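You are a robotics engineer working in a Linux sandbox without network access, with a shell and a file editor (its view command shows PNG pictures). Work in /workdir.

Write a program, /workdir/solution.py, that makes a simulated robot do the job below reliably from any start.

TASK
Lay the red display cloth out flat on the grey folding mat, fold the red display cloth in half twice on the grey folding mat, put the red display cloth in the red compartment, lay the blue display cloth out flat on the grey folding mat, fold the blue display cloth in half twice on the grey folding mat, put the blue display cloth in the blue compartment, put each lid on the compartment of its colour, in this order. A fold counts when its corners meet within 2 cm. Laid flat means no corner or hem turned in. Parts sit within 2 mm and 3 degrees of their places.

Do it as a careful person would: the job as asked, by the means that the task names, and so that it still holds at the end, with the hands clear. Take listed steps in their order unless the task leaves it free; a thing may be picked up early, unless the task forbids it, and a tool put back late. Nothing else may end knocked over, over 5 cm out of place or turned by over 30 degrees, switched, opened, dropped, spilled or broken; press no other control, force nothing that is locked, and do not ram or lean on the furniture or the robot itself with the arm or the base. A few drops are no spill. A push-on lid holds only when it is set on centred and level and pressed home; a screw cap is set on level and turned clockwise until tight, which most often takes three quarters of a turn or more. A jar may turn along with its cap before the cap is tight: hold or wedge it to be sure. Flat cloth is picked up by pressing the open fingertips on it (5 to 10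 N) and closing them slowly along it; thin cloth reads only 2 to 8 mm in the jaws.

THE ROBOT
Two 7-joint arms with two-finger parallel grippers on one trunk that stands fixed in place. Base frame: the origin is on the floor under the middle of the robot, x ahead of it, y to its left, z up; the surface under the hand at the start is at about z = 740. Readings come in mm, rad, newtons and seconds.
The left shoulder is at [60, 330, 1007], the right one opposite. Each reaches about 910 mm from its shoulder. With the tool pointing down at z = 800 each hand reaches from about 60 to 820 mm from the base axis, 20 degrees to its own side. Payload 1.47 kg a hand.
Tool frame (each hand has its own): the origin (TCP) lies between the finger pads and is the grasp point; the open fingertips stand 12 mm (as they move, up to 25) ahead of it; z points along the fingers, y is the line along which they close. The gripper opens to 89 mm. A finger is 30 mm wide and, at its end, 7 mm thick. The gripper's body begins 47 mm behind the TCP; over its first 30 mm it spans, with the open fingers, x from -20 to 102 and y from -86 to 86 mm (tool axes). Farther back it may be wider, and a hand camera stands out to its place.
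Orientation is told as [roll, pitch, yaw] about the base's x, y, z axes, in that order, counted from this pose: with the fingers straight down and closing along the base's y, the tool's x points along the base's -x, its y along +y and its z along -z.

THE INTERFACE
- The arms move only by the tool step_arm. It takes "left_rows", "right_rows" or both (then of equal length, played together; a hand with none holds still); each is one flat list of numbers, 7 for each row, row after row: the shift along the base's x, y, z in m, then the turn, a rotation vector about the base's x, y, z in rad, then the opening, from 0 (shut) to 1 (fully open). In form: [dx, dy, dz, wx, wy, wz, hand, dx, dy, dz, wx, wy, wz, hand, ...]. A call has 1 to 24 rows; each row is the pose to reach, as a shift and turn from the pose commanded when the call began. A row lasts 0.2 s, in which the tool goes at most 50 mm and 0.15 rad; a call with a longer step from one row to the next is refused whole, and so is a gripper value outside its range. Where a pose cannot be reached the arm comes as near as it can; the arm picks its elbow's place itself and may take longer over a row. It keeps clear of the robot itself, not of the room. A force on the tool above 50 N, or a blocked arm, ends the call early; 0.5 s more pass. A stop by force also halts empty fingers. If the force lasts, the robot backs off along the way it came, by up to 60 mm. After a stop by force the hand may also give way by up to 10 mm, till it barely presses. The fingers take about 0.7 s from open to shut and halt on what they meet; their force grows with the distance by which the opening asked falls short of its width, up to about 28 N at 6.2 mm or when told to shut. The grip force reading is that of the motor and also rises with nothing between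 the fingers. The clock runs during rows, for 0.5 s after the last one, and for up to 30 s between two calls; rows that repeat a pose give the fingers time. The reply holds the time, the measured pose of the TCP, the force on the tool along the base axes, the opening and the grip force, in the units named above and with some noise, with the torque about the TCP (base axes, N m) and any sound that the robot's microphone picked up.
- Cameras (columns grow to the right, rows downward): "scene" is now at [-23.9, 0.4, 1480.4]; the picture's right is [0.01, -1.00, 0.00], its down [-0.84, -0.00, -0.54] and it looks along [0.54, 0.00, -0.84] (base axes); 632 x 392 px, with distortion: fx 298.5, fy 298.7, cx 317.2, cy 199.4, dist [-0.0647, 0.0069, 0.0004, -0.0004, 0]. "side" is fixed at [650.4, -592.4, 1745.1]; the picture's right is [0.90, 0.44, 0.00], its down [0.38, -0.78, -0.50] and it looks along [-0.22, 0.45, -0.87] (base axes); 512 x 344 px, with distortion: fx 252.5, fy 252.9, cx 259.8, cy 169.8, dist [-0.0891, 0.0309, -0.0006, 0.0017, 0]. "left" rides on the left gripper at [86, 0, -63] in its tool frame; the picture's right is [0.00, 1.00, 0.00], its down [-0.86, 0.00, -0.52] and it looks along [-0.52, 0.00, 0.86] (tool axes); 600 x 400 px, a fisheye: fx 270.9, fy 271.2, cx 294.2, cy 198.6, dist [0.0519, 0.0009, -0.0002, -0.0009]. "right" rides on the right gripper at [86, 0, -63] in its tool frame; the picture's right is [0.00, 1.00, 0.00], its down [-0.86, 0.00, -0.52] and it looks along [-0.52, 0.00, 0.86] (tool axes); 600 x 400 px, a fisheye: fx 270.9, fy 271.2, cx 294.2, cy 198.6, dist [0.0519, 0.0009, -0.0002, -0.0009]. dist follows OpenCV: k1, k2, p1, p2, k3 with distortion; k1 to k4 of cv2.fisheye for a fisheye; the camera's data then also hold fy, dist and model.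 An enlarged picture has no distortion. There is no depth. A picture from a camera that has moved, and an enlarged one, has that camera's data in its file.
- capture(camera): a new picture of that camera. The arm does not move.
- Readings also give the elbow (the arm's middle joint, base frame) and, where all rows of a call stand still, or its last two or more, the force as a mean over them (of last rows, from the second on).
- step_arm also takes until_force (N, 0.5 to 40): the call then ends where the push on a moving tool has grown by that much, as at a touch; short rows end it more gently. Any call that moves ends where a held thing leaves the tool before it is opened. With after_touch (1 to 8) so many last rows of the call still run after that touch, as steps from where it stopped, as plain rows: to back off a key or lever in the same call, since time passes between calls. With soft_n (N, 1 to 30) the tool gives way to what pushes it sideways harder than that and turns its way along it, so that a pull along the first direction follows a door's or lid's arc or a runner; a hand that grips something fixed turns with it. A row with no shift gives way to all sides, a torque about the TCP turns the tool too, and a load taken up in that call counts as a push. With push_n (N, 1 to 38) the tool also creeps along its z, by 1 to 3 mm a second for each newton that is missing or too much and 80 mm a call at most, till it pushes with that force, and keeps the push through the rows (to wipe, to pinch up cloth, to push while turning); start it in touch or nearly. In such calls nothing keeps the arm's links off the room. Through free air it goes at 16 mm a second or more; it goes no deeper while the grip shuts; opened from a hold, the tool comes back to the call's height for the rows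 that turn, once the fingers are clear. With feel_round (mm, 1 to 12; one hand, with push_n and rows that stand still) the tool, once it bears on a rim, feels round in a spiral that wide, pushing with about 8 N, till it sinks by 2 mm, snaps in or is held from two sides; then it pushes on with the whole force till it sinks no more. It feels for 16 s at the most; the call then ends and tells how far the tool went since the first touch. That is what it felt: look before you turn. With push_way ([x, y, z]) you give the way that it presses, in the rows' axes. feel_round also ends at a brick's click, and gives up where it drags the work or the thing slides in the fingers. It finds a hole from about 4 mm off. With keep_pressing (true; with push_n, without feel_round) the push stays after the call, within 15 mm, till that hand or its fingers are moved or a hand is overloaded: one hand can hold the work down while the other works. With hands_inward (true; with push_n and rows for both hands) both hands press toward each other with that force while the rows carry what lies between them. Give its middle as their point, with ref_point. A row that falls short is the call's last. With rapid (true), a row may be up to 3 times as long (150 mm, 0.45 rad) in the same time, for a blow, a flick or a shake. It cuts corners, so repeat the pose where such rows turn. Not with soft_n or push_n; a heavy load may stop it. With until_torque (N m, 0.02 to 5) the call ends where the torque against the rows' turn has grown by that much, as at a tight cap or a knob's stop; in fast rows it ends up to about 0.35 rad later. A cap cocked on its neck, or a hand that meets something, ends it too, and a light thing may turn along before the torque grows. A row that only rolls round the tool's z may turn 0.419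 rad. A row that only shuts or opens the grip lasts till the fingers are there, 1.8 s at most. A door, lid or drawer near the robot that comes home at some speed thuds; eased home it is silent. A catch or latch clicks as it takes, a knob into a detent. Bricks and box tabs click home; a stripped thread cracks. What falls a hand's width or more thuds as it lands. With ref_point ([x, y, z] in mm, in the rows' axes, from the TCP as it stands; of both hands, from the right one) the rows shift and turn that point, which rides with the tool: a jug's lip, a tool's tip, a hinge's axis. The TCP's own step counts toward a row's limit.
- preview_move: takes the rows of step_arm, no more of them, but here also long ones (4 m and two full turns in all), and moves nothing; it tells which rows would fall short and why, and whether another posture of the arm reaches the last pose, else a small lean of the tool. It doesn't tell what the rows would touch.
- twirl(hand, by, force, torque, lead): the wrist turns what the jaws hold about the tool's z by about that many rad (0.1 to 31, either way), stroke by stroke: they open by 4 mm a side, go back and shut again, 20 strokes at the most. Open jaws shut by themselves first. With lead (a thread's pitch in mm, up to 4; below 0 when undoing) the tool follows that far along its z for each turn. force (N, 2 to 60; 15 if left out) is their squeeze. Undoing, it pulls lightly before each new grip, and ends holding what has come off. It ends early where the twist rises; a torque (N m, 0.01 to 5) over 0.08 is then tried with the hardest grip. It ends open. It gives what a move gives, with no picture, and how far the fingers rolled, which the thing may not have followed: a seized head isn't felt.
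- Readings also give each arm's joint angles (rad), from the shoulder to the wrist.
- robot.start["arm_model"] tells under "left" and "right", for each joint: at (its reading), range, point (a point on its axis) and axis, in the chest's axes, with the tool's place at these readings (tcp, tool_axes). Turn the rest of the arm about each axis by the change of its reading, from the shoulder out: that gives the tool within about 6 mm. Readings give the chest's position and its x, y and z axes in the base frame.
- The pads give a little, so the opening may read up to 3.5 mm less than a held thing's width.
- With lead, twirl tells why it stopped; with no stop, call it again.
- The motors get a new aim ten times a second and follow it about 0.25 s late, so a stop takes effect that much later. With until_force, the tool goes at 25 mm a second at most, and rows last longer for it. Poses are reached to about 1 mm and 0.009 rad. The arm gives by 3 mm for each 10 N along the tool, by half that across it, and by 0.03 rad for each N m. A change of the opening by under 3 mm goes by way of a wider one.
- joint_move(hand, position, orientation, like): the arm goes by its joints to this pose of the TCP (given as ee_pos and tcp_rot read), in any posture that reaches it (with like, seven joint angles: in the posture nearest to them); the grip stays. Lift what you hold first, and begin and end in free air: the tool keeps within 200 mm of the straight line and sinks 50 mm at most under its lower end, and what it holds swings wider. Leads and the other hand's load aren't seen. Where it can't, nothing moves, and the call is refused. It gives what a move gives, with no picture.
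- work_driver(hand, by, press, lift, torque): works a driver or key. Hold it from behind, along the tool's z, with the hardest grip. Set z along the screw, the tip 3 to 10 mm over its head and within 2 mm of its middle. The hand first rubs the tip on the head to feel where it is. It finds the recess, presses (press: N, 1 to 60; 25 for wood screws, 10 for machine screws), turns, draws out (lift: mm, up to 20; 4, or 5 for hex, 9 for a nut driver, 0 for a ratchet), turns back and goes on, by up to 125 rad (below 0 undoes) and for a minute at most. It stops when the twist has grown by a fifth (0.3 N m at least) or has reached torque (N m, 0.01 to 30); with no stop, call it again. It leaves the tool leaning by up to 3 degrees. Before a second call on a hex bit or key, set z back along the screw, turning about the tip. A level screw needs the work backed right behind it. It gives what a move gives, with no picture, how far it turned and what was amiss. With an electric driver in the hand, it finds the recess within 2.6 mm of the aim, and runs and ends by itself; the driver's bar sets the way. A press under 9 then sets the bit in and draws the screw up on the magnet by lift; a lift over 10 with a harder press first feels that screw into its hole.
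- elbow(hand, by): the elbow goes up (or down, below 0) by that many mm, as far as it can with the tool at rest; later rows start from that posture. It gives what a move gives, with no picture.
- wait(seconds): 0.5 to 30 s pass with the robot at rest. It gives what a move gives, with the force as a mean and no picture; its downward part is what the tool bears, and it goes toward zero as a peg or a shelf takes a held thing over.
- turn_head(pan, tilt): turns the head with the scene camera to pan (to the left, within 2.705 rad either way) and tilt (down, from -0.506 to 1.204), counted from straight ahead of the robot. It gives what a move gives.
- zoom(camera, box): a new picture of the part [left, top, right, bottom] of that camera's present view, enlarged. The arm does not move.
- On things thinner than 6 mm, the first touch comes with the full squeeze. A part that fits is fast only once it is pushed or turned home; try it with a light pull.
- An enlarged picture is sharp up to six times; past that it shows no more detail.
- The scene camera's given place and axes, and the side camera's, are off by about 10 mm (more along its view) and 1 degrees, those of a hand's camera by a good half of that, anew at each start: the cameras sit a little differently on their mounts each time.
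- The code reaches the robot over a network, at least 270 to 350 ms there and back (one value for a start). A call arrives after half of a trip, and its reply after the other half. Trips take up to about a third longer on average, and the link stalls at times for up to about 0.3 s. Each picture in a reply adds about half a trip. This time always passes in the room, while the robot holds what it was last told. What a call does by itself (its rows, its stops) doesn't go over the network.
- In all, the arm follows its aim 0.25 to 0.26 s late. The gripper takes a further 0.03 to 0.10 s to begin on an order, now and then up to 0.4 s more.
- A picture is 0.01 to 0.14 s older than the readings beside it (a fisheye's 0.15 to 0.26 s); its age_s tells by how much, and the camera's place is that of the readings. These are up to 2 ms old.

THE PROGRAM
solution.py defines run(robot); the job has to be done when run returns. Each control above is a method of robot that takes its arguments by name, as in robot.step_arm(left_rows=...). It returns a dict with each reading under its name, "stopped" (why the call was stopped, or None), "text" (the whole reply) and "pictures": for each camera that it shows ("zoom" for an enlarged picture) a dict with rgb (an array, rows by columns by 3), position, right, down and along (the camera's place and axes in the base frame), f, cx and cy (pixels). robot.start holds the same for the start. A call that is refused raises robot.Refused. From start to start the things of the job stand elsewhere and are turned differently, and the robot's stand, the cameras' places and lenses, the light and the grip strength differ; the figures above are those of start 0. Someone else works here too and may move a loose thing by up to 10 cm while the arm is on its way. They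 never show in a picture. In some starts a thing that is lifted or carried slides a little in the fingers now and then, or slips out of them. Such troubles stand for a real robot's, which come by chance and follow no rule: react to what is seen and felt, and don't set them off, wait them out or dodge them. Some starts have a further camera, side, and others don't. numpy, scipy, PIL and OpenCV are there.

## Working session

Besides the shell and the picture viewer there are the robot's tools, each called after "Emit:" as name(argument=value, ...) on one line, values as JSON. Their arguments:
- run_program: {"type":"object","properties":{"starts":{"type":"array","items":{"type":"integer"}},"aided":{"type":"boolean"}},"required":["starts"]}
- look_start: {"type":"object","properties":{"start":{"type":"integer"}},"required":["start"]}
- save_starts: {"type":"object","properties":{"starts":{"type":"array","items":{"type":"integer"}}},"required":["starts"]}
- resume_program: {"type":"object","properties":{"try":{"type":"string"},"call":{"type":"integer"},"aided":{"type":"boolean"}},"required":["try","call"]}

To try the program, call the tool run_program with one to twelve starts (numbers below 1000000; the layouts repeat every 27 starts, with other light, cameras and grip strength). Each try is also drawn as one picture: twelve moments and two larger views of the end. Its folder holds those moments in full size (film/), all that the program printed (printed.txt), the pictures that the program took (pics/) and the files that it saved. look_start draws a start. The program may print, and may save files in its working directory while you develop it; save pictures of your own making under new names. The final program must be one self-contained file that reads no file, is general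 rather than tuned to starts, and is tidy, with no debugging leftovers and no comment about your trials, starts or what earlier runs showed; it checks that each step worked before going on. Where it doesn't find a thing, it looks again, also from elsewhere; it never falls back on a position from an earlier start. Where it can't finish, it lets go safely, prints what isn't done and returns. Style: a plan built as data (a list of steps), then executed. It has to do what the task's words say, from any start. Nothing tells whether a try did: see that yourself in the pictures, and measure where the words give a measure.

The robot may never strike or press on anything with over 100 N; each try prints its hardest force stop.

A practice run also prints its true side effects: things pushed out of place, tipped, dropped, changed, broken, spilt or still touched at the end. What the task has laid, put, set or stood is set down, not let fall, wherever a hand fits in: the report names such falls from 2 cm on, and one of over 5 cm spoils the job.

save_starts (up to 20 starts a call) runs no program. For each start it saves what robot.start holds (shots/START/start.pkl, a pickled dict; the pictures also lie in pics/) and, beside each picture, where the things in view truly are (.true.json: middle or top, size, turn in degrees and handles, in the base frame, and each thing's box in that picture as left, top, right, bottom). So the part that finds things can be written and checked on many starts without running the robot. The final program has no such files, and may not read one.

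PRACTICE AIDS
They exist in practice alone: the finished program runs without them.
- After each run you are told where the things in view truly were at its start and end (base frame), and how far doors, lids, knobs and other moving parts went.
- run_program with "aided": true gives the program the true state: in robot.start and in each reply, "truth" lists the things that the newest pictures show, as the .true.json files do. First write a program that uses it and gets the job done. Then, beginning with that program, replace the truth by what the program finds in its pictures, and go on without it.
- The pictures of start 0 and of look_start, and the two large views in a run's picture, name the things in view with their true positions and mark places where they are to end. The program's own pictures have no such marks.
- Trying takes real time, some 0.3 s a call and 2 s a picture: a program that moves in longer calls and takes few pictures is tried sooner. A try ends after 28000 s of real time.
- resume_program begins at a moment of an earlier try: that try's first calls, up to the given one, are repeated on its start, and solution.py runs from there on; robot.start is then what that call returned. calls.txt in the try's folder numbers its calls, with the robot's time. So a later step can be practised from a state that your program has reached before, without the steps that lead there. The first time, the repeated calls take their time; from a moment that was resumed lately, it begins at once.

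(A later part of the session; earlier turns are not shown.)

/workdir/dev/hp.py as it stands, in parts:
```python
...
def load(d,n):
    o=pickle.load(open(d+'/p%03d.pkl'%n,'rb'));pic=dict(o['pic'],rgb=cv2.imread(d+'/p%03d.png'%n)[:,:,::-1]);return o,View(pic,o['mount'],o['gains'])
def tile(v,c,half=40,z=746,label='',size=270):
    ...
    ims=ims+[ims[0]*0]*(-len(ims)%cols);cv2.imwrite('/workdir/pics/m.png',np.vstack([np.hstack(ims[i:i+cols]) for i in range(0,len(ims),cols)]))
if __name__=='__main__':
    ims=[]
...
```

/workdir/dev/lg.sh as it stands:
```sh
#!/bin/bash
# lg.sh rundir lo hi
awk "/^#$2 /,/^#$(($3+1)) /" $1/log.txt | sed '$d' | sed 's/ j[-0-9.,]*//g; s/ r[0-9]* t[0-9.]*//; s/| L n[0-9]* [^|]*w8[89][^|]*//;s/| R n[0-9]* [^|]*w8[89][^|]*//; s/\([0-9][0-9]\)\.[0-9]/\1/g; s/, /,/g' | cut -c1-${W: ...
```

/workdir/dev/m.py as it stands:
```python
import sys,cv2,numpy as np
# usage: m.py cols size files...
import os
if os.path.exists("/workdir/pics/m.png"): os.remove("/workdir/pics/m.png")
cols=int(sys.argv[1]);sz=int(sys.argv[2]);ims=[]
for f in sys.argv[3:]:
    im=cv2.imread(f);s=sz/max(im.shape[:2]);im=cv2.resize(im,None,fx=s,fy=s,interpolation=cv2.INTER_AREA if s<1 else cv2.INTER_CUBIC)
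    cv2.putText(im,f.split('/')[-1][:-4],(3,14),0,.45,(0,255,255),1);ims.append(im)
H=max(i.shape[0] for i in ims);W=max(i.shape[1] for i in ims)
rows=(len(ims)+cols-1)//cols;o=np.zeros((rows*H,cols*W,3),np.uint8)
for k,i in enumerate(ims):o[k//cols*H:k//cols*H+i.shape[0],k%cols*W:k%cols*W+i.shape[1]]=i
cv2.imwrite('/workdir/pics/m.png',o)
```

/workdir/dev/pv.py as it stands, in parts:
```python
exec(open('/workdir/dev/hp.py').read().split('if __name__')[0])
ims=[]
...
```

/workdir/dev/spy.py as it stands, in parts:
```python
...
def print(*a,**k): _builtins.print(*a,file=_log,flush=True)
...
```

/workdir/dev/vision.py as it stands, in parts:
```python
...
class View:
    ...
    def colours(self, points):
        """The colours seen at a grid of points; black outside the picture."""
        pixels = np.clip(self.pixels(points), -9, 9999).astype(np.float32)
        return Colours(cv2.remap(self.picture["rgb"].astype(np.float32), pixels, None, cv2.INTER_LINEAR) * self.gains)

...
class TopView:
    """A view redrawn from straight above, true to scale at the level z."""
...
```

```bash
cd /workdir; dev/lg.sh runs/062_start76 98 215 | cut -c1-260 | head -90; grep -c "the held" runs/062*/log.txt runs/044*/log.txt | grep -v ":0"; python3 dev/m.py 4 400 $(ls runs/062_start76/p1[5-9]*.png runs/062_start76/p2[0-2]*.png | head -8)
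```

```text
#98 look_down<see_cloth zoom['right']
   CLOTH red spread 0.28 sides [134. 131. 139. 140.] cut [ 2.  2.  4. 16.] TRUE 0.27 761 [[594,122,743],[588,120,743],[599,128,752],[606,125,743]]
   GAP (98,'red','four',743,27,[134,131,139,140],[[594,122,743],[588,120,743],[599,128,752],[606,125,743]])
   LAYERS [[-1,-6],[-6,0],[-2,-4],[-27,-10],[-28,-9],[-27,-10],[-27,-16]]
Could not fold the red cloth in half again: the corners of the red cloth are 28 mm apart.
#99 let_go  
#100 clear_view<search_cloth  
#101 head_views<overviews capture['scene']
#102 look_down<see_cloth  
#103 look_down<see_cloth zoom['right']
   CLOTH red spread 0.28 sides [132. 129. 139. 139.] cut [ 2.  2.  4. 15.] TRUE 0.27 761 [[594,122,743],[588,120,743],[599,128,752],[606,125,743]]
#104 pinch<unfoldoint_move['right'] 
#105 pinch<unfold  | R n10 [582,106,788] F[-1,0,-1] w32 g0
#106 pinch<unfold  | R n17 [586,113,771] F[-1,-1,3] w2.7 g14
#107 pinch<unfold  | R n6 [584,111,795] F[0,1,0] w2.7 g14
#108 unfold<lay_flat  | R n12 [503,23,813] F[0,0,0] w2.7 g13
#109 pinch<unfold  | L n12 [582,108,785] F[1,1,-1] w33 g0
#110 pinch<unfold  | L n17 [585,113,771] F[0,0,1] w3.3 g2
#111 pinch<unfold  | L n6 [585,110,795] F[0,-1,0] w2.3 g28
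#112 unfold<lay_flat  | L n13 [535,111,863] F[-1,1,0] w2.3 g28 | R n13 [536,-94,863] F[0,0,0] w2.7 g14
#113 spread_out<unfold  | L n8 [479,90,1047] F[0,0,-1] w2.3 g28 | R n8 [484,-108,1046] F[0,-1,-1] w2.7 g14
#114 spread_out<unfold [2.5] | L n19 [480,101,1048] F[0,-2,0] w2.3 g28 | R n19 [483,-119,1045] F[0,2,0] w2.7 g14 !! stopped in row 5 (left hand): the force on the tool changed by as much as was asked; the commanded pose 
#115 spread_out<unfold  | L n18 [376,97,781] F[1,-1,0] w2.3 g28 | R n18 [377,-116,782] F[0,0,-1] w2.7 g14
#116 release<spread_out  | L n6 [364,96,821] F[0,0,0] w16 g0 | R n6 [367,-115,823] F[1,0,0] w16 g0
#117 look_down<see_cloth  
#118 look_down<see_cloth zoom['right']
   CLOTH red spread 0.99 sides [240. 259. 247. 254.] cut [6. 4. 2. 7.] TRUE 0.95 765 [[593,114,753],[586,-138,746],[360,-129,765],[348,113,743]]
#119 stroke<smooth_corners  | L n11 [380,84,802] F[0,0,1] w9.4 g0 
#120 stroke<smooth_corners  | L n24 [366,100,797] F[0,0,0] w55 g0
#121 look_down<see_cloth  
#122 look_down<see_cloth zoom['right']
   CLOTH red spread 1.01 sides [244. 258. 256. 257.] cut [1. 4. 2. 6.] TRUE 0.96 765 [[592,115,753],[586,-136,746],[350,-129,765],[336,116,743]]
#123 pinch<lay_flat  | L n10 [585,105,787] F[1,0,-1] w32 g0 | R n10 [581,-120,786] F[0,0,0] w31 g0
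#124 pinch<lay_flat  | L n16 [603,103,768] F[-1,-2,10] w3.3 g1 | R n16 [596,-119,767] F[-9,-1,12] w5.9 g8
#125 pinch<lay_flat  | L n6 [596,106,784] F[-1,-1,2] w1.1 g28 | R n6 [591,-123,776] F[3,0,-16] w1.8 g28
#126 spread_out<lay_flat  | L n9 [589,101,868] F[-1,-1,3] w0.0 g23 | R n9 [591,-114,884] F[-1,-1,0] w0.0 g22 !! stopped in row 4 (right hand): the held thing left the tool; the commanded pose is now the measured one
Trying again: a move ended early: stopped in row 4 (right hand): the held thing left the tool; the commanded pose is now the measured one.
#127 let_go<lay_flat  | L n3 [588,101,868] F[1,0,0] w39 g0 | R n3 [592,-113,888] F[0,0,0] w39 g0
#128 look_down<see_cloth  
#129 look_down<see_cloth zoom['right']
#130 look_down<see_cloth  
#131 look_down<see_cloth zoom['right']
   CLOTH red spread 0.99 sides [250. 255. 242. 259.] cut [2. 6. 2. 5.] TRUE 0.92 759 [[616,113,754],[603,-137,743],[362,-123,756],[378,126,743]]
#132 stroke<smooth_corners  | R n12 [579,-98,802] F[0,0,1] w10 g0
#133 stroke<smooth_corners  | R n24 [592,-116,798] F[0,0,0] w56 g0
#134 look_down<see_cloth  
#135 look_down<see_cloth zoom['right']
   CLOTH red spread 1.00 sides [252. 254. 246. 259.] cut [2. 7. 2. 5.] TRUE 0.94 759 [[619,112,755],[603,-138,743],[362,-123,756],[378,126,743]]
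Done: lay the red cloth out flat on the mat.
#136 pinch<fold_over  | L n10 [383,114,783] F[0,0,0] w31 g0 | R n10 [368,-114,788] F[-1,0,0] w32 g0
#137 pinch<fold_over  | L n16 [370,112,768] F[2,0,7] w4.2 g4 | R n16 [358,-112,767] F[8,0,7] w7.5 g14
#138 pinch<fold_over  | L n7 [370,112,768] F[2,0,8] w4.2 g4 | R n7 [358,-113,768] F[2,-2,14] w6.8 g10
#139 pinch<fold_over  | L n6 [372,113,788] F[1,0,0] w1.6 g28 | R n6 [360,-115,784] F[2,-1,0] w1.8 g28
#140 fold_over<halve  | L n5 [490,108,850] F[0,0,0] w1.6 g28 | R n5 [479,-118,848] F[0,0,-1] w1.8 g28
#141 fold_over<halve capture['left']
   CORNER [607. 119.] [611. 111.] TRUE [[603,107,756],[600,-135,748],[479,-130,835],[492,119,836]]
#142 fold_over<halve capture['right']
   CORNER [ 597. -135.] [ 606. -134.] TRUE [[603,107,756],[600,-135,748],[479,-130,835],[492,119,836]]
#143 fold_over<halve  | L n6 [590,97,786] F[0,0,0] w1.6 g28 | R n6 [585,-119,785] F[0,0,1] w1.8 g28
#144 fold_over<halve  | L n2 [597,96,776] F[0,0,1] w1.6 g28 | R n2 [591,-118,777] F[0,0,0] w1.8 g28
#145 release<fold_over  | L n6 [608,95,817] F[-1,1,-1] w16 g0 | R n6 [602,-119,817] F[0,0,0] w16 g0
#146 stroke<fold_over  | L n3 [568,97,803] F[0,1,-1] w9.4 g0 | R n3 [564,-116,803] F[0,0,1] w10 g0
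#147 stroke<fold_over  | L n24 [594,96,801] F[-1,1,1] w54 g0 | R n24 [588,-118,800] F[-1,0,0] w54 g0
#148 look_down<see_cloth  
#149 look_down<see_cloth zoom['right']
   CLOTH red spread 0.51 sides [132. 256. 129. 259.] cut [4. 9. 3. 2.] TRUE 0.5 759 [[602,114,751],[602,-139,743],[632,-124,743],[606,115,754]]
   GAP (149,'red','half1',743,31,[132,256,129,259],[[602,114,751],[602,-139,743],[632,-124,743],[606,115,754]])
   LAYERS [[-2,11],[-5,7],[-3,9],[-31,-3]]
   GAP (149,'red','half2',743,10,[132,256,129,259],[[602,114,751],[602,-139,743],[632,-124,743],[606,115,754]])
   LAYERS [[0,-4],[-1,-3],[-2,-4],[3,-12]]
Could not fold the red cloth in half: the corners of the red cloth are 32 mm apart.
#150 let_go  
#151 clear_view<search_cloth  
#152 head_views<overviews capture['scene']
#153 look_down<see_cloth  
#154 look_down<see_cloth zoom['right']
   CLOTH red spread 0.51 sides [133. 256. 129. 258.] cut [4. 9. 3. 3.] TRUE 0.5 759 [[602,114,751],[602,-139,743],[632,-124,743],[606,115,754]]
#155 pinch<unfold  | L n10 [583,102,787] F[0,-1,1] w33 g0 | R n10 [607,-119,787] F[0,1,0] w33 g0
#156 pinch<unfold  | L n17 [589,103,769] F[0,1,1] w3.4 g2 | R n17 [615,-117,769] F[0,-1,1] w2.6 g16
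#157 pinch<unfold  | L n6 [586,103,793] F[-1,1,0] w2.3 g28 | R n6 [613,-117,793] F[0,0,-1] w2.6 g22
#158 spread_out<unfold  | L n9 [491,96,1038] F[1,-4,-3] w2.3 g28 | R n9 [499,-114,1046] F[-1,0,0] w0.0 g10 !! stopped in row 9 (right hand): the held thing left the tool; the commanded pose is now the measured one
Trying again: a move ended early: stopped in row 9 (right hand): the held thing left the tool; the commanded pose is now the measured one.
#159 let_go<lay_flat  | L n11 [493,98,779] F[0,0,0] w2.3 g28
#160 let_go<lay_flat  | L n3 [493,98,783] F[1,1,0] w39 g0 | R n3 [500,-114,1049] F[0,0,-1] w39 g0
#161 look_down<see_cloth  
#162 look_down<see_cloth zoom['right']
   CLOTH red spread 0.37 sides [250.   6. 296. 146.] cut [ 6. 14.  9. 19.] TRUE 0.36 783 [[498,91,746],[602,-136,743],[483,31,743],[514,114,756]]
#163 pinch<lay_flat  | L n24 [602,-115,862] F[0,0,0] w38 g0 
#164 pinch<lay_flat  | L n2 [602,-114,789] F[-1,1,1] w38 g0 
#165 pinch<lay_flat  | L n18 [611,-122,768] F[-13,2,10] w6.8 g13
runs/062_start54/log.txt:6
runs/062_start55/log.txt:2
runs/062_start56/log.txt:3
runs/062_start58/log.txt:2
runs/062_start59/log.txt:5
runs/062_start60/log.txt:1
runs/062_start66/log.txt:4
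runs/062_start71/log.txt:6
runs/062_start73/log.txt:2
runs/062_start74/log.txt:2
runs/062_start76/log.txt:75
runs/044_start10/log.txt:3
runs/044_start11/log.txt:8
runs/044_start15/log.txt:1
runs/044_start21/log.txt:1
runs/044_start23/log.txt:4
runs/044_start3/log.txt:6
runs/044_start9/log.txt:1
```

View /workdir/pics/m.png

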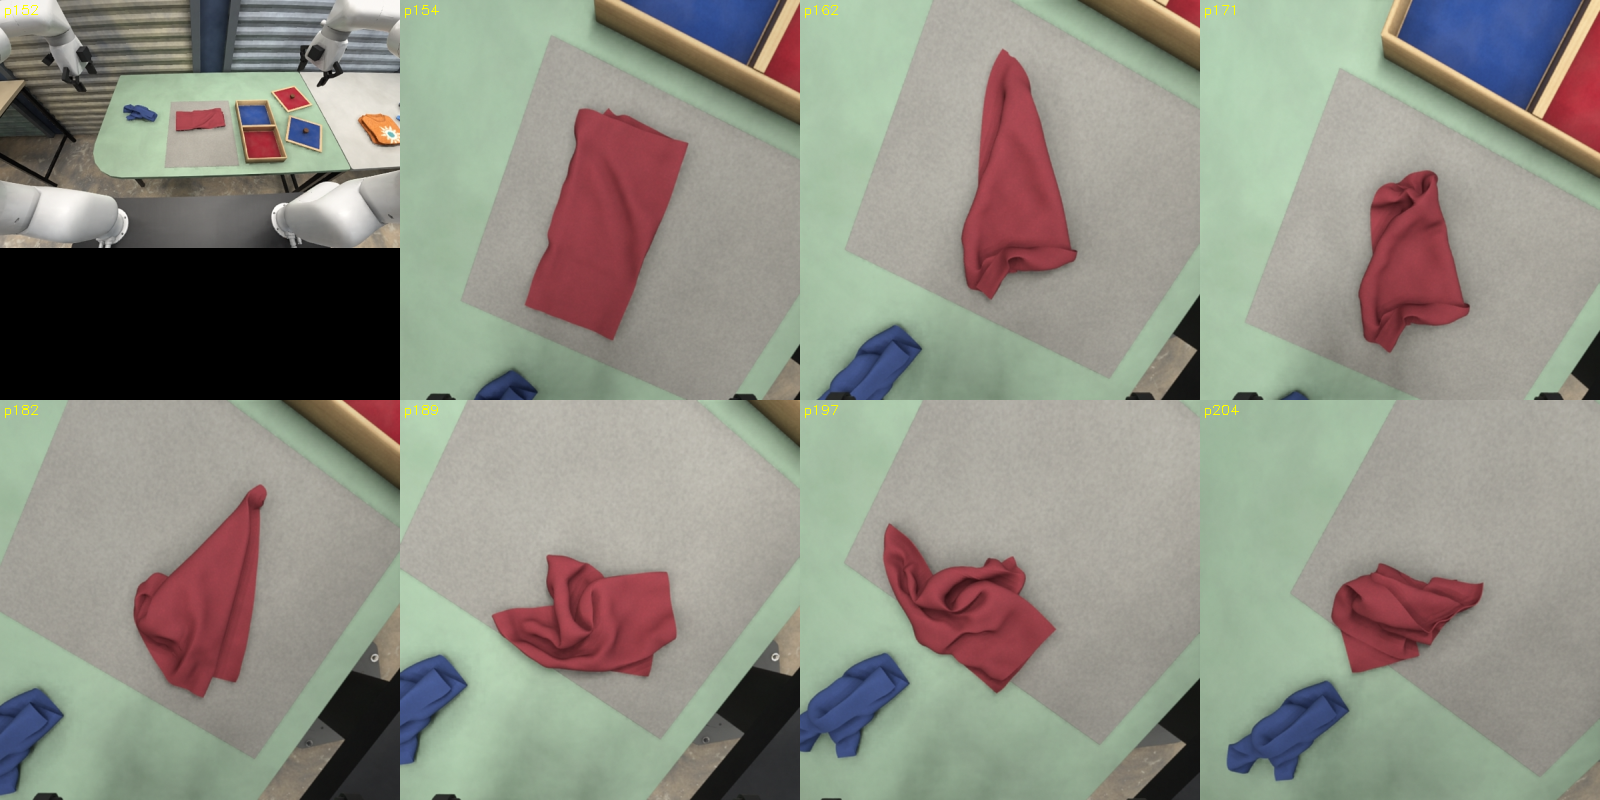

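```bash
cd /workdir; dev/lg.sh runs/062_start76 165 225 | grep -v "zoom\|look_down" | cut -c1-170 | head -60; grep -h "^#.*the held" runs/062_start76/log.txt | cut -c1-100 | tail -22;  grep "^#.*the held" runs/062_start{5,6,71,73,74}*/log.txt | sed 's/runs.062_start//; s/j[-0-9.,]* //g' | cut -c1-190
```

```text
#165 pinch<lay_flat  | L n18 [611,-122,768] F[-13,2,10] w6.8 g13
#166 pinch<lay_flat  | L n6 [612,-118,786] F[-1,0,-2] w1.4 g28
#167 drag_out<lay_flat  | L n16 [579,-96,792] F[0,0,-2] w1.0 g28 
Trying again: a move ended early: stopped in row 5 (left hand): the arm was blocked; the commanded pose is now the measured one.
#168 let_go<lay_flat  | L n1 [578,-100,785] F[0,0,1] w1.0 g28 !! stops so far: 1
#169 let_go<lay_flat  | L n3 [578,-99,791] F[0,0,-1] w40 g0 
   CLOTH red spread 0.34 sides [ 93. 216. 148. 195.] cut [ 6. 18. 21.  7.] TRUE 0.33 786 [[519,74,743],[581,-96,750],[484,31,743],[521,94,754]]
#172 pinch<lay_flat  | L n11 [500,84,791] F[0,0,1] w46 g0 
#173 pinch<lay_flat  | L n20 [484,86,770] F[3,0,12] w10 g22 !! stops so far: 1
#174 pinch<lay_flat  | L n7 [486,86,770] F[0,0,14] w7.9 g16 !! stops so far: 1
#175 pinch<lay_flat  | L n7 [487,85,770] F[-2,2,15] w7.2 g16 !! stops so far: 1
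#176 pinch<lay_flat  | L n7 [480,85,770] F[0,0,14] w7.2 g9 !! stops so far: 1
#177 pinch<lay_flat  | L n6 [481,87,785] F[0,0,0] w2.9 g28 !! stops so far: 1
#178 drag_out<lay_flat  | L n17 [426,236,1124] F[7,-16,-30] w2.4 g28 
#179 drag_out<lay_flat  | L n13 [454,-108,777] F[0,0,4] w2.4 g28 !! stops so far: 1
#180 release<drag_out  | L n6 [453,-119,815] F[0,1,0] w15 g0 !! stops so far: 1
   CLOTH red spread 0.36 sides [176. 145. 119. 232.] cut [ 4. 16. 28.  9.] TRUE 0.35 789 [[374,72,755],[521,29,752],[410,111,748],[458,-113,759]]
#183 pinch<lay_flat  | L n12 [415,108,787] F[0,-1,1] w32 g0 
#184 pinch<lay_flat  | L n16 [419,121,768] F[0,2,11] w4.0 g0 !! stops so far: 1
#185 pinch<lay_flat  | L n6 [417,116,786] F[1,0,0] w2.3 g21 !! stops so far: 1
#186 drag_out<lay_flat  | L n11 [420,138,1022] F[-2,-1,1] w0.1 g10 
Trying again: a move ended early: stopped in row 8 (left hand): the held thing left the tool; the commanded pose is now the measured one.
#187 let_go<lay_flat  | L n3 [419,139,1022] F[1,-1,0] w39 g0 
   CLOTH red spread 0.34 sides [157. 135. 213. 127.] cut [12.  2. 24.  9.] TRUE 0.33 792 [[358,90,755],[521,42,743],[555,138,743],[387,31,744]]
#190 pinch<lay_flat  | L n11 [543,130,784] F[0,0,0] w38 g0 
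#191 pinch<lay_flat  | L n18 [561,117,768] F[-3,3,13] w3.4 g7 !! stops so far: 1
#192 pinch<lay_flat  | L n6 [554,122,784] F[0,0,0] w2.9 g6 !! stops so far: 1
#193 drag_out<lay_flat  | L n13 [528,150,1039] F[1,1,4] w0.7 g0 
Trying again: a move ended early: stopped in row 8 (left hand): the held thing left the tool; the commanded pose is now the measured one.
#194 let_go<lay_flat  | L n11 [526,148,774] F[1,0,1] w0.7 g0 !! stops so far: 1
#195 let_go<lay_flat  | L n3 [526,147,778] F[0,0,0] w40 g0 
   CLOTH red spread 0.33 sides [233.  71. 224. 114.] cut [ 8.  1. 30.  7.] TRUE 0.33 790 [[443,171,756],[524,42,743],[659,81,743],[471,129,744]]
#198 pinch<lay_flat  | L n12 [645,91,781] F[0,1,0] w46 g0 
#199 pinch<lay_flat  | L n20 [649,70,768] F[-1,3,10] w6.5 g16 !! stops so far: 1
#200 pinch<lay_flat  | L n6 [646,74,785] F[1,0,0] w2.2 g27 !! stops so far: 1
#201 drag_out<lay_flat  | L n13 [584,128,1085] F[-1,1,2] w0.0 g23 
Trying again: a move ended early: stopped in row 9 (left hand): the held thing left the tool; the commanded pose is now the measured one.
#202 let_go<lay_flat  | L n3 [584,126,1085] F[0,0,1] w39 g0 
   CLOTH red spread 0.22 sides [ 43. 187. 109. 184.] cut [12. 18. 17.  5.] TRUE 0.22 805 [[568,183,756],[529,23,746],[503,10,753],[610,118,747]]
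#205 pinch<lay_flat  | L n14 [516,25,780] F[0,0,0] w53 g0 
#206 pinch<lay_flat  | L n22 [526,12,768] F[-10,17,19] w9.9 g16 !! stops so far: 1
#207 pinch<lay_flat  | L n7 [525,13,768] F[-9,14,18] w8.2 g13 !! stops so far: 1
#208 pinch<lay_flat  | L n7 [525,13,769] F[-5,10,15] w8.1 g14 !! stops so far: 1
#209 pinch<lay_flat  | L n7 [529,1.9,769] F[-5,6,16] w8.1 g13 !! stops so far: 1
#210 pinch<lay_flat  | L n6 [523,6.8,783] F[-1,2,-2] w3.0 g28 !! stops so far: 1
#211 drag_out<lay_flat  | L n13 [497,74,1095] F[-1,1,1] w0.0 g23 
Trying again: a move ended early: stopped in row 9 (left hand): the held thing left the tool; the commanded pose is now the measured one.
#212 let_go<lay_flat  | L n3 [496,72,1092] F[0,0,0] w39 g0 
   CLOTH red spread 0.31 sides [215. 101. 233.  81.] cut [ 7. 17. 15. 29.] TRUE 0.3 800 [[622,90,755],[522,36,750],[415,-26,744],[518,71,752]]
#215 pinch<lay_flat  | L n15 [428,-15,780] F[0,0,0] w31 g0 
#216 pinch<lay_flat  | L n16 [437,-34,768] F[-1,0,3] w3.5 g1 !! stops so far: 1 / stopped in row 16 (left hand): the held thing left the tool; the commanded pose is now t
#217 pinch<lay_flat  | L n7 [436,-33,768] F[2,-1,10] w3.5 g0 !! stops so far: 1
#218 pinch<lay_flat  | L n6 [432,-24,784] F[0,0,-1] w2.7 g28 !! stops so far: 1
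#219 drag_out<lay_flat  | L n13 [428,57,1092] F[-1,1,2] w0.1 g23 
Trying again: a move ended early: stopped in row 9 (left hand): the held thing left the tool; the commanded pose is now the measured one.
#220 let_go<lay_flat  | L n3 [428,56,1092] F[1,0,0] w39 g0 
   CLOTH red spread 0.25 sides [131. 147. 155. 102.] cut [25.  9.  6.  4.] TRUE 0.24 800 [[543,107,755],[523,42,743],[507,35,764],[427,78,745]]
#223 pinch<lay_flat  | L n11 [528,101,783] F[0,-1,0] w38 g0 
#224 pinch<lay_flat  | L n18 [527,121,767] F[0,-1,7] w2.9 g6 !! stops so far: 1
#225 pinch<lay_flat  | L n6 [526,117,787] F[0,0,1] w2.4 g4 !! stops so far: 1
#307 drag_out<lay_flat  r1498 t886.1 | L n17 [571.2,158.8,1100.1] F[-1,0,2] w0.0 g23 j-0.0,-0.0,1.5,
#315 drag_out<lay_flat  r1555 t923.5 | L n20 [431.3,98.6,1066.8] F[0,0,2] w0.0 g22 j0.2,0.0,1.3,-1.0
#323 drag_out<lay_flat  r1586 t944.8 | L n23 [377.3,43.0,1069.4] F[0,1,0] w0.0 g22 j0.2,0.0,1.3,-1.3
#330 drag_out<lay_flat  r1617 t964.1 | L n16 [475.2,16.3,1098.5] F[0,2,2] w0.2 g22 j0.1,-0.0,1.5,-0.
#337 drag_out<lay_flat  r1645 t983.7 | L n17 [520.5,61.9,1109.0] F[0,1,1] w0.0 g22 j-0.0,0.0,1.5,-0.
#346 drag_out<lay_flat  r1693 t1009.0 | L n11 [461.2,161.4,1072.6] F[-1,-1,4] w0.1 g22 j-0.1,-0.0,1.
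#373 drag_out<lay_flat  r1801 t1084.6 | L n14 [365.4,115.9,1069.3] F[-1,0,1] w0.1 g23 j-0.1,-0.0,1.4
#381 drag_out<lay_flat  r1827 t1104.8 | L n11 [457.7,176.5,1081.7] F[-1,-2,1] w0.0 g23 j0.5,0.1,1.4,
#388 drag_out<lay_flat  r1858 t1129.4 | L n14 [507.5,96.5,1099.9] F[0,3,4] w0.0 g2 j0.4,-0.0,1.5,1.4
#395 drag_out<lay_flat  r1882 t1150.2 | L n14 [443.0,188.7,1052.6] F[-2,-2,2] w0.2 g23 j0.3,0.1,1.3,
#402 drag_out<lay_flat  r1914 t1173.9 | L n13 [489.1,85.4,1090.9] F[-1,0,3] w0.7 g0 j0.3,-0.0,1.4,0.
#410 drag_out<lay_flat  r1959 t1201.2 | L n12 [410.1,114.0,1071.5] F[-2,-1,1] w0.0 g0 j0.3,0.1,1.4,0
#417 drag_out<lay_flat  r1987 t1219.5 | L n11 [424.7,180.3,1049.5] F[-1,-2,-1] w0.0 g23 j0.2,0.1,1.3
#424 drag_out<lay_flat  r2030 t1243.0 | L n11 [496.2,186.9,1022.2] F[-1,-3,2] w0.0 g23 j0.1,0.0,1.2,
#431 drag_out<lay_flat  r2075 t1266.7 | L n13 [505.8,127.9,1149.9] F[0,1,1] w0.1 g23 j0.0,-0.0,1.6,1
#441 drag_out<lay_flat  r2123 t1295.5 | L n14 [479.8,33.9,1112.8] F[0,1,3] w0.0 g23 j0.1,-0.0,1.5,1.
#451 drag_out<lay_flat  r2167 t1322.7 | L n10 [397.7,159.6,1005.9] F[-1,0,0] w0.0 g22 j-0.0,-0.0,1.2
#461 drag_out<lay_flat  r2195 t1346.8 | L n15 [362.2,147.0,1072.0] F[-1,-2,-1] w0.0 g23 j0.1,0.1,1.4
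#470 drag_out<lay_flat  r2235 t1372.3 | L n12 [501.6,100.5,991.4] F[0,0,5] w0.1 g23 j-0.1,0.0,1.1,1.
#478 drag_out<lay_flat  r2278 t1395.4 | L n15 [408.9,116.4,1152.4] F[1,0,0] w0.0 g23 j0.0,0.0,1.6,1.
#488 drag_out<lay_flat  r2323 t1427.5 | L n11 [341.2,168.3,1048.2] F[-1,-1,-1] w0.0 g0 j-0.1,-0.0,1.
#504 drag_out<lay_flat  r2396 t1479.5 | L n16 [376.5,120.2,1029.6] F[-2,-1,0] w0.2 g23 j0.5,0.2,1.3,
54/log.txt:#102 pinch<lay_flat  r464 t301.4 | L n16 [549.7,242.3,768.1] F[0,0,2] w3.2 g2 | R n16 [533.6,19.7,768.2] F[0,0,2] w4.6 g0 !! stopped in row 16 (left hand): the held thing left the
54/log.txt:#116 pinch<fold_over  r528 t340.0 | L n16 [336.2,183.1,768.0] F[0,0,2] w2.1 g10 | R n16 [350.4,-39.2,768.0] F[1,-1,1] w3.4 g0 !! stopped in row 16 (right hand): the held thing lef
54/log.txt:#193 pinch<lay_flat  r910 t552.8 | L n16 [358.1,277.2,766.3] F[1,0,3] w4.1 g0 | R n16 [394.0,-24.8,768.4] F[0,1,0] w4.3 g2 !! stopped in row 16 (right hand): the held thing left t
54/log.txt:#255 pinch<lay_flat  r1236 t770.9 | L n16 [617.1,185.9,768.2] F[0,0,3] w3.1 g0 | R n16 [610.8,-23.8,768.5] F[0,0,0] w3.6 g3 !! stopped in row 16 (left hand): the held thing left t
54/log.txt:#256 pinch<lay_flat  r1239 t772.2 | L n7 [617.0,185.9,768.3] F[0,-1,1] w3.1 g1 | R n7 [609.7,-24.4,768.3] F[0,-1,2] w3.9 g0 !! stopped in row 3 (right hand): the held thing left t
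54/log.txt:#409 pinch<lay_flat  r2036 t1201.3 | L n7 [604.4,176.6,768.2] F[0,1,2] w3.2 g0 | R n7 [605.2,-46.0,768.2] F[-1,0,1] w11.4 g0 !! stopped in row 4 (left hand): the held thing left t
55/log.txt:#43 pinch<lay_flat  r139 t111.0 | L n6 [387.2,88.2,780.3] F[0,0,0] w0.4 g0 | R n6 [430.1,-174.7,782.1] F[0,-1,0] w2.0 g28 !! stopped in row 6 (left hand): the held thing left the 
55/log.txt:#390 pinch<lay_flat  r1998 t1173.0 | L n16 [507.2,123.4,765.8] F[0,-2,2] w3.6 g1 | R n16 [463.1,-178.5,768.2] F[0,1,1] w2.9 g3 !! stopped in row 16 (left hand): the held thing lef
56/log.txt:#73 pinch<lay_flat  r298 t201.8 | L n16 [724.4,169.4,768.2] F[-1,-1,2] w2.9 g1 | R n16 [726.5,-51.7,771.1] F[1,0,1] w3.7 g22 !! stopped in row 16 (left hand): the held thing left 
56/log.txt:#201 pinch<lay_flat  r993 t571.3 | L n16 [724.5,173.5,768.4] F[0,0,1] w3.3 g1 | R n16 [705.2,-47.9,768.6] F[0,1,2] w2.9 g12 !! stopped in row 16 (left hand): the held thing left t
56/log.txt:#419 pinch<lay_flat  r2081 t1204.5 | L n6 [531.0,270.2,781.5] F[0,0,-1] w0.0 g23 | R n6 [642.9,51.2,783.5] F[0,0,1] w2.0 g6 !! stopped in row 6 (left hand): the held thing left th
58/log.txt:#40 pinch<lay_flat  r113 t97.8 | L n16 [333.0,182.2,768.2] F[0,0,2] w3.3 g1 | R n16 [432.4,-16.1,768.3] F[1,0,1] w3.2 g2 !! stopped in row 16 (right hand): the held thing left the
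58/log.txt:#54 pinch<fold_over  r178 t139.1 | L n16 [347.7,190.0,768.2] F[0,-1,2] w4.0 g0 | R n16 [347.2,-35.5,768.1] F[0,0,1] w3.2 g1 !! stopped in row 16 (left hand): the held thing left t
59/log.txt:#54 pinch<lay_flat  r187 t135.8 | L n6 [519.4,-51.3,783.7] F[0,1,0] w0.0 g23 | R n6 [361.2,-207.5,784.4] F[1,0,0] w2.6 g8 !! stopped in row 6 (left hand): the held thing left the 
59/log.txt:#72 pinch<fold_over  r266 t184.9 | L n16 [358.5,55.9,768.3] F[-1,0,2] w3.5 g1 | R n16 [350.0,-167.5,768.6] F[1,0,1] w3.1 g8 !! stopped in row 16 (left hand): the held thing left t
59/log.txt:#272 pinch<lay_flat  r1527 t795.3 | L n16 [601.2,33.6,768.2] F[-1,0,1] w3.4 g2 | R n16 [596.8,-184.2,768.3] F[0,0,2] w3.6 g1 !! stopped in row 16 (left hand): the held thing left 
59/log.txt:#410 pinch<unfold  r2150 t1196.2 | L n17 [590.7,69.5,771.0] F[0,-1,2] w4.1 g0 !! stopped in row 17 (left hand): the held thing left the tool; the commanded pose is now the measure
59/log.txt:#422 pinch<lay_flat  r2231 t1234.8 | L n6 [544.3,-91.3,783.4] F[0,-1,0] w3.0 g8 | R n6 [389.7,-198.2,786.3] F[0,0,0] w0.0 g23 !! stopped in row 6 (right hand): the held thing left
60/log.txt:#198 pinch<lay_flat  r1179 t635.0 | L n6 [447.4,195.8,780.2] F[0,0,0] w0.1 g22 | R n6 [535.5,-77.9,779.2] F[-1,0,0] w2.7 g7 !! stopped in row 6 (left hand): the held thing left th
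66/log.txt:#75 pinch<lay_flat  r331 t219.7 | L n6 [605.3,138.0,779.0] F[1,-1,0] w8.5 g22 | R n6 [625.2,-88.0,780.2] F[0,0,0] w0.0 g18 !! stopped in row 6 (right hand): the held thing left th
66/log.txt:#111 pinch<fold_over  r507 t331.6 | L n16 [344.1,94.5,767.9] F[-1,1,4] w3.4 g0 | R n16 [371.5,-123.1,768.2] F[0,0,1] w3.0 g2 !! stopped in row 16 (left hand): the held thing left 
66/log.txt:#151 pinch<lay_flat  r704 t438.9 | L n16 [572.6,47.5,768.2] F[0,-1,1] w3.8 g1 | R n16 [516.6,-167.6,768.1] F[0,0,3] w4.5 g1 !! stopped in row 16 (right hand): the held thing left 
66/log.txt:#250 pinch<lay_flat  r1156 t732.4 | L n6 [418.7,184.9,766.2] F[-1,0,1] w2.4 g22 | R n6 [546.4,24.2,768.2] F[-1,0,2] w2.8 g5 !! stopped in row 1 (left hand): the held thing left th
71/log.txt:#36 pinch<lay_flat  r69 t81.2 | L n16 [405.7,143.7,768.3] F[0,0,1] w3.3 g1 !! stopped in row 16 (left hand): the held thing left the tool; the commanded pose is now the measured o
71/log.txt:#37 pinch<lay_flat  r71 t82.3 | L n7 [405.3,144.0,768.3] F[0,-1,0] w3.3 g2 !! stopped in row 1 (left hand): the held thing left the tool; the commanded pose is now the measured on
71/log.txt:#66 pinch<lay_flat  r229 t171.4 | L n16 [386.9,119.6,769.7] F[1,0,2] w4.9 g0 | R n16 [591.0,100.3,768.2] F[-1,-2,2] w3.0 g3 !! stopped in row 16 (left hand): the held thing left t
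71/log.txt:#77 pinch<lay_flat  r266 t195.0 | L n6 [405.9,139.5,771.1] F[4,0,2] w2.0 g28 | R n6 [618.4,112.9,768.9] F[-4,0,2] w2.3 g28 !! stopped in row 1 (right hand): the held thing left th
71/log.txt:#165 pinch<lay_flat  r732 t457.8 | L n6 [375.6,172.8,777.1] F[0,-2,0] w0.5 g0 | R n6 [439.1,-136.0,777.4] F[0,0,1] w2.5 g15 !! stopped in row 6 (left hand): the held thing left th
71/log.txt:#293 pinch<lay_flat  r1442 t867.1 | L n16 [601.4,102.0,768.1] F[-1,0,0] w2.9 g2 | R n16 [614.6,-106.7,768.2] F[-1,0,1] w3.5 g1 !! stopped in row 16 (right hand): the held thing le
73/log.txt:#46 pinch<lay_flat  r130 t114.6 | L n6 [311.1,65.8,775.5] F[-1,-1,-1] w0.3 g23 | R n6 [397.8,-227.8,772.4] F[0,-1,0] w2.6 g28 !! stopped in row 6 (left hand): the held thing left 
73/log.txt:#219 pinch<lay_flat  r1030 t596.7 | L n16 [374.2,45.6,768.9] F[0,0,2] w2.0 g13 | R n16 [559.3,-50.3,768.4] F[-1,-1,3] w3.4 g3 !! stopped in row 16 (right hand): the held thing lef
74/log.txt:#197 spread_out<lay_flat  r1003 t599.4 | L n17 [470.6,142.6,1042.0] F[0,1,0] w2.1 g7 | R n17 [491.2,-76.8,1045.6] F[0,0,0] w0.4 g0 !! stopped in row 17 (right hand): the held thin
```

```bash
cd /workdir; cat > dev/f7.py <<'E'
import sys,re,numpy as np,pickle
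np.set_printoptions(precision=1,suppress=True,linewidth=200)
from scipy.spatial.distance import pdist
R=[]
for d in sys.argv[1:]:
    order=None;st=0;e=None
    for l in open(d+'/log.txt'):
        if l[0]=='#': n=int(l.split()[0][1:])
        if 'pinch<fold_over' in l: w=[float(x) for x in re.findall(r' w([\d.]+)',l)];hand=re.findall(r'\| (.) ',l)
        if l.startswith('   CORNER') and '[[' in l: cor=np.array([float(x) for x in re.findall(r'-?\d+\.',l)][2:4]);cort=np.array(eval(l[l.index('[['):]))[order]
        if 'release<fold_over' in l: st=len(w);snap=None
        if l.startswith('   SNAP') and "'str'" in l: snap=np.array(eval(l[8:])[3])[order];sn=n
        if l.startswith('   LAYERS') and e is not None and e['n']==n: e['lay']=np.array(eval(l[10:]))
        if l.startswith('   CLOTH') and '[[' in l:
            last=np.array(eval(l[l.index('[['):]))
            if st==2: half=last[order];hn=n
            if st==1 and snap is not None: e=dict(d=d,n=n,sn=sn,hn=hn,half=half,s=snap,c=last[order],hand=hand[0],w=w[0],cor=cor,cort=cort,flat=flat);R.append(e)
            st=0
        if l.startswith('Done: lay'): order=[np.argmax(last[:,:2]@v) for v in((1,1),(-1,1),(-1,-1),(1,-1))];flat=last[order]
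pickle.dump(R,open('/workdir/dev/f7.pkl','wb'))
g=lambda c:(pdist(c[:,:2]).max(),pdist(c).max())
for e in R: print(e['d'][6:].replace('start',''),e['n'],e['hand'],'str %.0f/%.0f'%g(e['s']),'M %.0f/%.0f'%g(e['c']),'cor-L1',(e['cor']-e['cort'][0,:2]),'L1 moved',(e['s'][0]-e['cort'][0])[:2],(e['c'][0]-e['s'][0])[:2],'L3,4 moved',(e['c'][2]-e['s'][2]),(e['c'][3]-e['s'][3]),'vis %.0f all %.0f'%(pdist(e['lay'][:3]).max(),pdist(e['lay']).max()) if 'lay' in e else '')
for k in 'sc': print(k,len(R),(np.array([g(e[k]) for e in R])<20).sum(0),(np.array([g(e[k]) for e in R])<16).sum(0))
E
python3 dev/f7.py runs/044* runs/062* | sed 's/\. /  /g; s/\.\]/]/g; s/  */ /g'
```

```text
44_10 124 L str 20/30 M 16/25 cor-L1 [1 2] L1 moved [2 2] [0 0] L3,4 moved [1 1 0] [ 2 4 -3] vis 16 all 17
44_10 248 R str 35/38 M 33/35 cor-L1 [10 6] L1 moved [ 3 -1] [3 1] L3,4 moved [3 1 0] [ 1 2 -2] 
44_11 83 L str 11/17 M 13/14 cor-L1 [3 7] L1 moved [-3 -1] [1 2] L3,4 moved [0 2 0] [ 1 4 -5] vis 14 all 14
44_11 268 L str 12/16 M 14/17 cor-L1 [3 6] L1 moved [0 1] [-1 0] L3,4 moved [-1 1 0] [ 0 1 -2] vis 15 all 15
44_13 96 L str 16/22 M 13/14 cor-L1 [-3 8] L1 moved [0 1] [1 0] L3,4 moved [1 0 0] [ 6 3 -8] vis 14 all 14
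44_13 204 L str 17/18 M 18/19 cor-L1 [-3 9] L1 moved [0 6] [2 0] L3,4 moved [ 3 2 -2] [ 7 3 -2] vis 13 all 23
44_13 300 L str 12/19 M 7/11 cor-L1 [-2 4] L1 moved [1 2] [1 1] L3,4 moved [ 1 4 -3] [ 8 3 -6] vis 11 all 11
44_15 94 L str 15/16 M 13/14 cor-L1 [0 3] L1 moved [-1 6] [2 2] L3,4 moved [ 2 1 -1] [ 6 7 -6] vis 16 all 18
44_15 263 R str 11/22 M 29/31 cor-L1 [-1 5] L1 moved [1 2] [10 13] L3,4 moved [34 19 -6] [36 20 -4] vis 4 all 48
44_16 100 R str 13/14 M 14/15 cor-L1 [2 4] L1 moved [0 1] [1 3] L3,4 moved [2 6 0] [ 5 5 -1] vis 18 all 18
44_18 97 L str 12/15 M 12/16 cor-L1 [7 1] L1 moved [2 6] [4 4] L3,4 moved [5 5 0] [5 6 0] vis 2 all 22
44_18 165 L str 13/13 M 13/13 cor-L1 [ 2 13] L1 moved [2 1] [4 5] L3,4 moved [ 4 5 -1] [ 5 7 -6] vis 6 all 12
44_18 259 L str 24/25 M 25/25 cor-L1 [ 3 21] L1 moved [3 2] [2 1] L3,4 moved [1 1 0] [3 0 0] vis 23 all 23
44_18 351 L str 13/15 M 14/16 cor-L1 [-1 4] L1 moved [ 2 -2] [ 0 -1] L3,4 moved [0 0 0] [ 2 0 -2] vis 14 all 14
44_21 121 L str 21/26 M 22/22 cor-L1 [0 2] L1 moved [2 0] [0 1] L3,4 moved [1 3 0] [ 4 3 -5] vis 25 all 25
44_21 262 L str 43/43 M 43/43 cor-L1 [8 2] L1 moved [0 2] [0 2] L3,4 moved [0 1 0] [ 0 2 -3] 
44_21 334 L str 20/21 M 20/20 cor-L1 [2 3] L1 moved [0 8] [1 1] L3,4 moved [ 2 1 -1] [ 2 1 -2] vis 8 all 27
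44_23 169 L str 19/19 M 19/19 cor-L1 [-3 13] L1 moved [1 0] [1 3] L3,4 moved [4 4 0] [ 3 5 -1] vis 6 all 16
44_23 257 L str 17/22 M 14/20 cor-L1 [-2 10] L1 moved [1 2] [7 8] L3,4 moved [24 15 -3] [25 21 -1] vis 11 all 28
44_7 96 L str 30/30 M 28/28 cor-L1 [4 7] L1 moved [0 1] [1 1] L3,4 moved [0 2 0] [4 1 0] vis 2 all 22
44_7 215 R str 95/95 M 99/99 cor-L1 [5 7] L1 moved [-1 1] [ 2 -3] L3,4 moved [ 2 -4 -2] [-5 -6 1] vis 6 all 14
44_7 328 L str 20/20 M 35/35 cor-L1 [1 7] L1 moved [1 9] [6 7] L3,4 moved [21 11 -1] [27 12 -6] 
44_8 216 L str 16/16 M 16/17 cor-L1 [5 6] L1 moved [0 4] [ 1 -1] L3,4 moved [ 2 -2 -3] [0 0 0] vis 16 all 16
44_9 224 L str 24/28 M 24/25 cor-L1 [5 3] L1 moved [0 1] [2 2] L3,4 moved [ 2 2 -1] [ 4 6 -5] vis 27 all 27
62_54 143 L str 8/18 M 11/17 cor-L1 [-1 5] L1 moved [1 2] [0 1] L3,4 moved [ 2 0 -2] [ 8 1 -5] vis 1 all 14
62_54 296 L str 18/32 M 23/28 cor-L1 [10 3] L1 moved [0 1] [3 3] L3,4 moved [ 8 4 -3] [18 7 -9] vis 24 all 27
62_54 347 L str 28/36 M 21/29 cor-L1 [-3 10] L1 moved [-1 3] [ 6 12] L3,4 moved [16 12 -3] [ 27 29 -10] 
62_55 85 L str 8/19 M 10/13 cor-L1 [4 3] L1 moved [-1 5] [3 4] L3,4 moved [ 4 6 -4] [ 6 6 -10] vis 6 all 22
62_55 146 L str 10/17 M 10/15 cor-L1 [0 7] L1 moved [1 2] [1 1] L3,4 moved [ 1 1 -1] [ 2 2 -2] vis 10 all 11
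62_55 245 L str 20/26 M 21/25 cor-L1 [-1 2] L1 moved [-1 0] [0 0] L3,4 moved [ 0 -1 0] [ 3 1 -1] vis 24 all 24
62_55 450 L str 52/53 M 53/53 cor-L1 [1 5] L1 moved [0 3] [3 5] L3,4 moved [4 3 0] [2 8 0] 
62_56 125 L str 24/25 M 34/36 cor-L1 [0 3] L1 moved [0 3] [ 8 14] L3,4 moved [ 30 19 -11] [48 29 -4] 
62_56 241 L str 16/20 M 14/19 cor-L1 [-1 7] L1 moved [0 1] [2 2] L3,4 moved [ 3 2 -2] [ 6 3 -1] vis 10 all 15
62_56 382 L str 18/24 M 22/23 cor-L1 [3 5] L1 moved [1 3] [11 27] L3,4 moved [13 30 -1] [26 29 -6] vis 5 all 53
62_56 478 L str 20/20 M 26/27 cor-L1 [-1 8] L1 moved [1 3] [4 6] L3,4 moved [15 9 -1] [18 10 -1] vis 6 all 31
62_58 92 L str 17/23 M 20/23 cor-L1 [4 6] L1 moved [1 8] [2 2] L3,4 moved [ 4 2 -1] [ 6 2 -5] vis 15 all 20
62_58 266 L str 36/38 M 36/36 cor-L1 [-3 10] L1 moved [0 4] [ 6 14] L3,4 moved [37 22 1] [ 22 27 -11] 
62_58 338 L str 8/9 M 29/29 cor-L1 [-2 13] L1 moved [-1 4] [ 4 10] L3,4 moved [26 11 -4] [28 11 -6] vis 10 all 43
62_58 426 L str 17/17 M 17/17 cor-L1 [0 8] L1 moved [1 6] [3 3] L3,4 moved [ 3 3 -3] [ 6 2 -3] vis 15 all 22
62_59 99 L str 22/30 M 25/30 cor-L1 [11 5] L1 moved [0 1] [0 2] L3,4 moved [1 1 1] [ 5 2 -4] vis 20 all 25
62_59 169 L str 20/28 M 26/30 cor-L1 [15 5] L1 moved [1 5] [0 2] L3,4 moved [ 7 3 -4] [ 4 3 -9] vis 5 all 23
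62_59 334 L str 24/31 M 24/29 cor-L1 [15 3] L1 moved [0 2] [10 14] L3,4 moved [23 18 -4] [24 24 -4] vis 16 all 32
62_59 399 L str 25/30 M 24/27 cor-L1 [ 1 28] L1 moved [-3 21] [9 9] L3,4 moved [10 8 -4] [11 9 -8] vis 4 all 41
62_60 134 L str 29/41 M 12/12 cor-L1 [-4 7] L1 moved [0 1] [2 3] L3,4 moved [5 5 1] [ 20 -6 -23] vis 3 all 18
62_60 391 L str 19/19 M 21/21 cor-L1 [-2 12] L1 moved [0 2] [ 0 -1] L3,4 moved [4 1 0] [ 3 1 -3] vis 6 all 23
62_66 205 L str 8/17 M 7/16 cor-L1 [-2 6] L1 moved [1 1] [1 4] L3,4 moved [ 1 4 -1] [3 5 0] vis 9 all 10
62_66 286 L str 5/11 M 6/10 cor-L1 [-3 8] L1 moved [1 2] [1 1] L3,4 moved [ 1 2 -1] [ 4 2 -1] vis 3 all 8
62_68 122 R str 11/14 M 12/12 cor-L1 [0 0] L1 moved [0 4] [3 4] L3,4 moved [ 3 5 -5] [ 6 5 -7] vis 8 all 21
62_68 214 R str 14/17 M 29/31 cor-L1 [0 5] L1 moved [1 2] [0 0] L3,4 moved [18 6 -7] [19 8 2] vis 2 all 32
62_68 310 R str 25/27 M 45/46 cor-L1 [6 2] L1 moved [2 5] [10 14] L3,4 moved [13 13 -2] [34 8 -4] 
62_68 412 L str 10/11 M 13/14 cor-L1 [1 7] L1 moved [0 1] [3 1] L3,4 moved [2 1 0] [ 5 -1 0] vis 7 all 13
62_71 129 L str 22/23 M 23/24 cor-L1 [16 2] L1 moved [1 3] [-1 1] L3,4 moved [ 0 0 -1] [ 1 1 -1] vis 5 all 8
62_71 266 L str 21/21 M 20/20 cor-L1 [1 6] L1 moved [1 0] [0 0] L3,4 moved [ 1 -1 0] [ 1 -1 0] vis 6 all 22
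62_71 335 L str 34/42 M 31/31 cor-L1 [-1 8] L1 moved [1 5] [ 6 10] L3,4 moved [12 11 -2] [ 32 2 -17] 
62_71 429 L str 10/13 M 10/14 cor-L1 [-1 1] L1 moved [2 6] [2 0] L3,4 moved [2 0 0] [ 5 1 -1] vis 3 all 19
62_73 119 R str 18/24 M 20/24 cor-L1 [0 7] L1 moved [2 2] [-1 1] L3,4 moved [ 0 3 -4] [ 4 2 -3] vis 4 all 23
62_73 172 R str 8/18 M 11/15 cor-L1 [0 8] L1 moved [1 2] [1 2] L3,4 moved [4 2 0] [ 6 3 -3] vis 13 all 17
62_73 331 R str 19/19 M 20/20 cor-L1 [ 1 12] L1 moved [3 3] [1 2] L3,4 moved [ 1 3 -3] [ 9 5 -5] vis 22 all 22
62_73 397 R str 16/16 M 20/20 cor-L1 [-3 12] L1 moved [2 5] [-1 0] L3,4 moved [0 1 1] [2 3 0] vis 8 all 21
62_73 487 R str 19/20 M 32/32 cor-L1 [-3 9] L1 moved [-2 14] [ 8 14] L3,4 moved [21 15 -5] [27 16 -6] 
62_74 141 L str 13/18 M 13/15 cor-L1 [1 6] L1 moved [-1 8] [2 3] L3,4 moved [ 2 3 -4] [9 5 0] vis 2 all 23
62_74 315 L str 7/16 M 8/15 cor-L1 [2 4] L1 moved [ 3 10] [3 5] L3,4 moved [ 3 5 -1] [ 5 6 -1] vis 3 all 23
62_76 98 L str 14/15 M 19/19 cor-L1 [ 6 11] L1 moved [1 1] [9 5] L3,4 moved [14 6 -6] [19 6 -1] vis 8 all 28
s 63 [39 31] [25 12]
c 63 [33 28] [23 17]
```

```bash
cd /workdir; cat > dev/pv2.py <<'E'
exec(open('/workdir/dev/hp.py').read().split('if __name__')[0])
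R=pickle.load(open('/workdir/dev/f7.pkl','rb'));ims=[]
for e in R:
    tag=e['d'][6:].replace('start','')+':%d'%e['n']
    if tag not in sys.argv[1:]: continue
    for n,t in((e['sn'],e['s']),(e['n'],e['c'])):
        o,v=load(e['d'],n);m=e['s'][0,:2]-50
        im=TopView(v,m,85,746,.64).colours.rgb.clip(0,255).astype(np.uint8)[:,:,::-1].transpose(1,0,2)[::-1,::-1].copy()
        if n==e['sn']: im=cv2.resize(cv2.imread(e['d']+'/p%03d.png'%n),im.shape[:2])
        im=cv2.convertScaleAbs(im,alpha=1.3);cv2.putText(im,tag,(5,20),0,.5,(0,0,0),2)
        if n==e['n']:
            for k,p in enumerate(t): q=(m-p[:2])/.64+len(im)/2;cv2.putText(im,str(k+1),(int(q[1])-3,int(q[0])+3),0,.3,(0,255,255),1)
        ims.append(im)
while len(ims)%6: ims.append(ims[0]*0)
cv2.imwrite('/workdir/pics/m.png',np.vstack([np.hstack(ims[i:i+6]) for i in range(0,len(ims),6)]))
E
python3 dev/pv2.py 62_54:296 62_55:85 62_56:125 62_58:338 62_68:214 62_68:122 62_60:134 62_71:429 62_74:141 62_74:315 62_55:245 62_66:286
```

```text
(no output)
```

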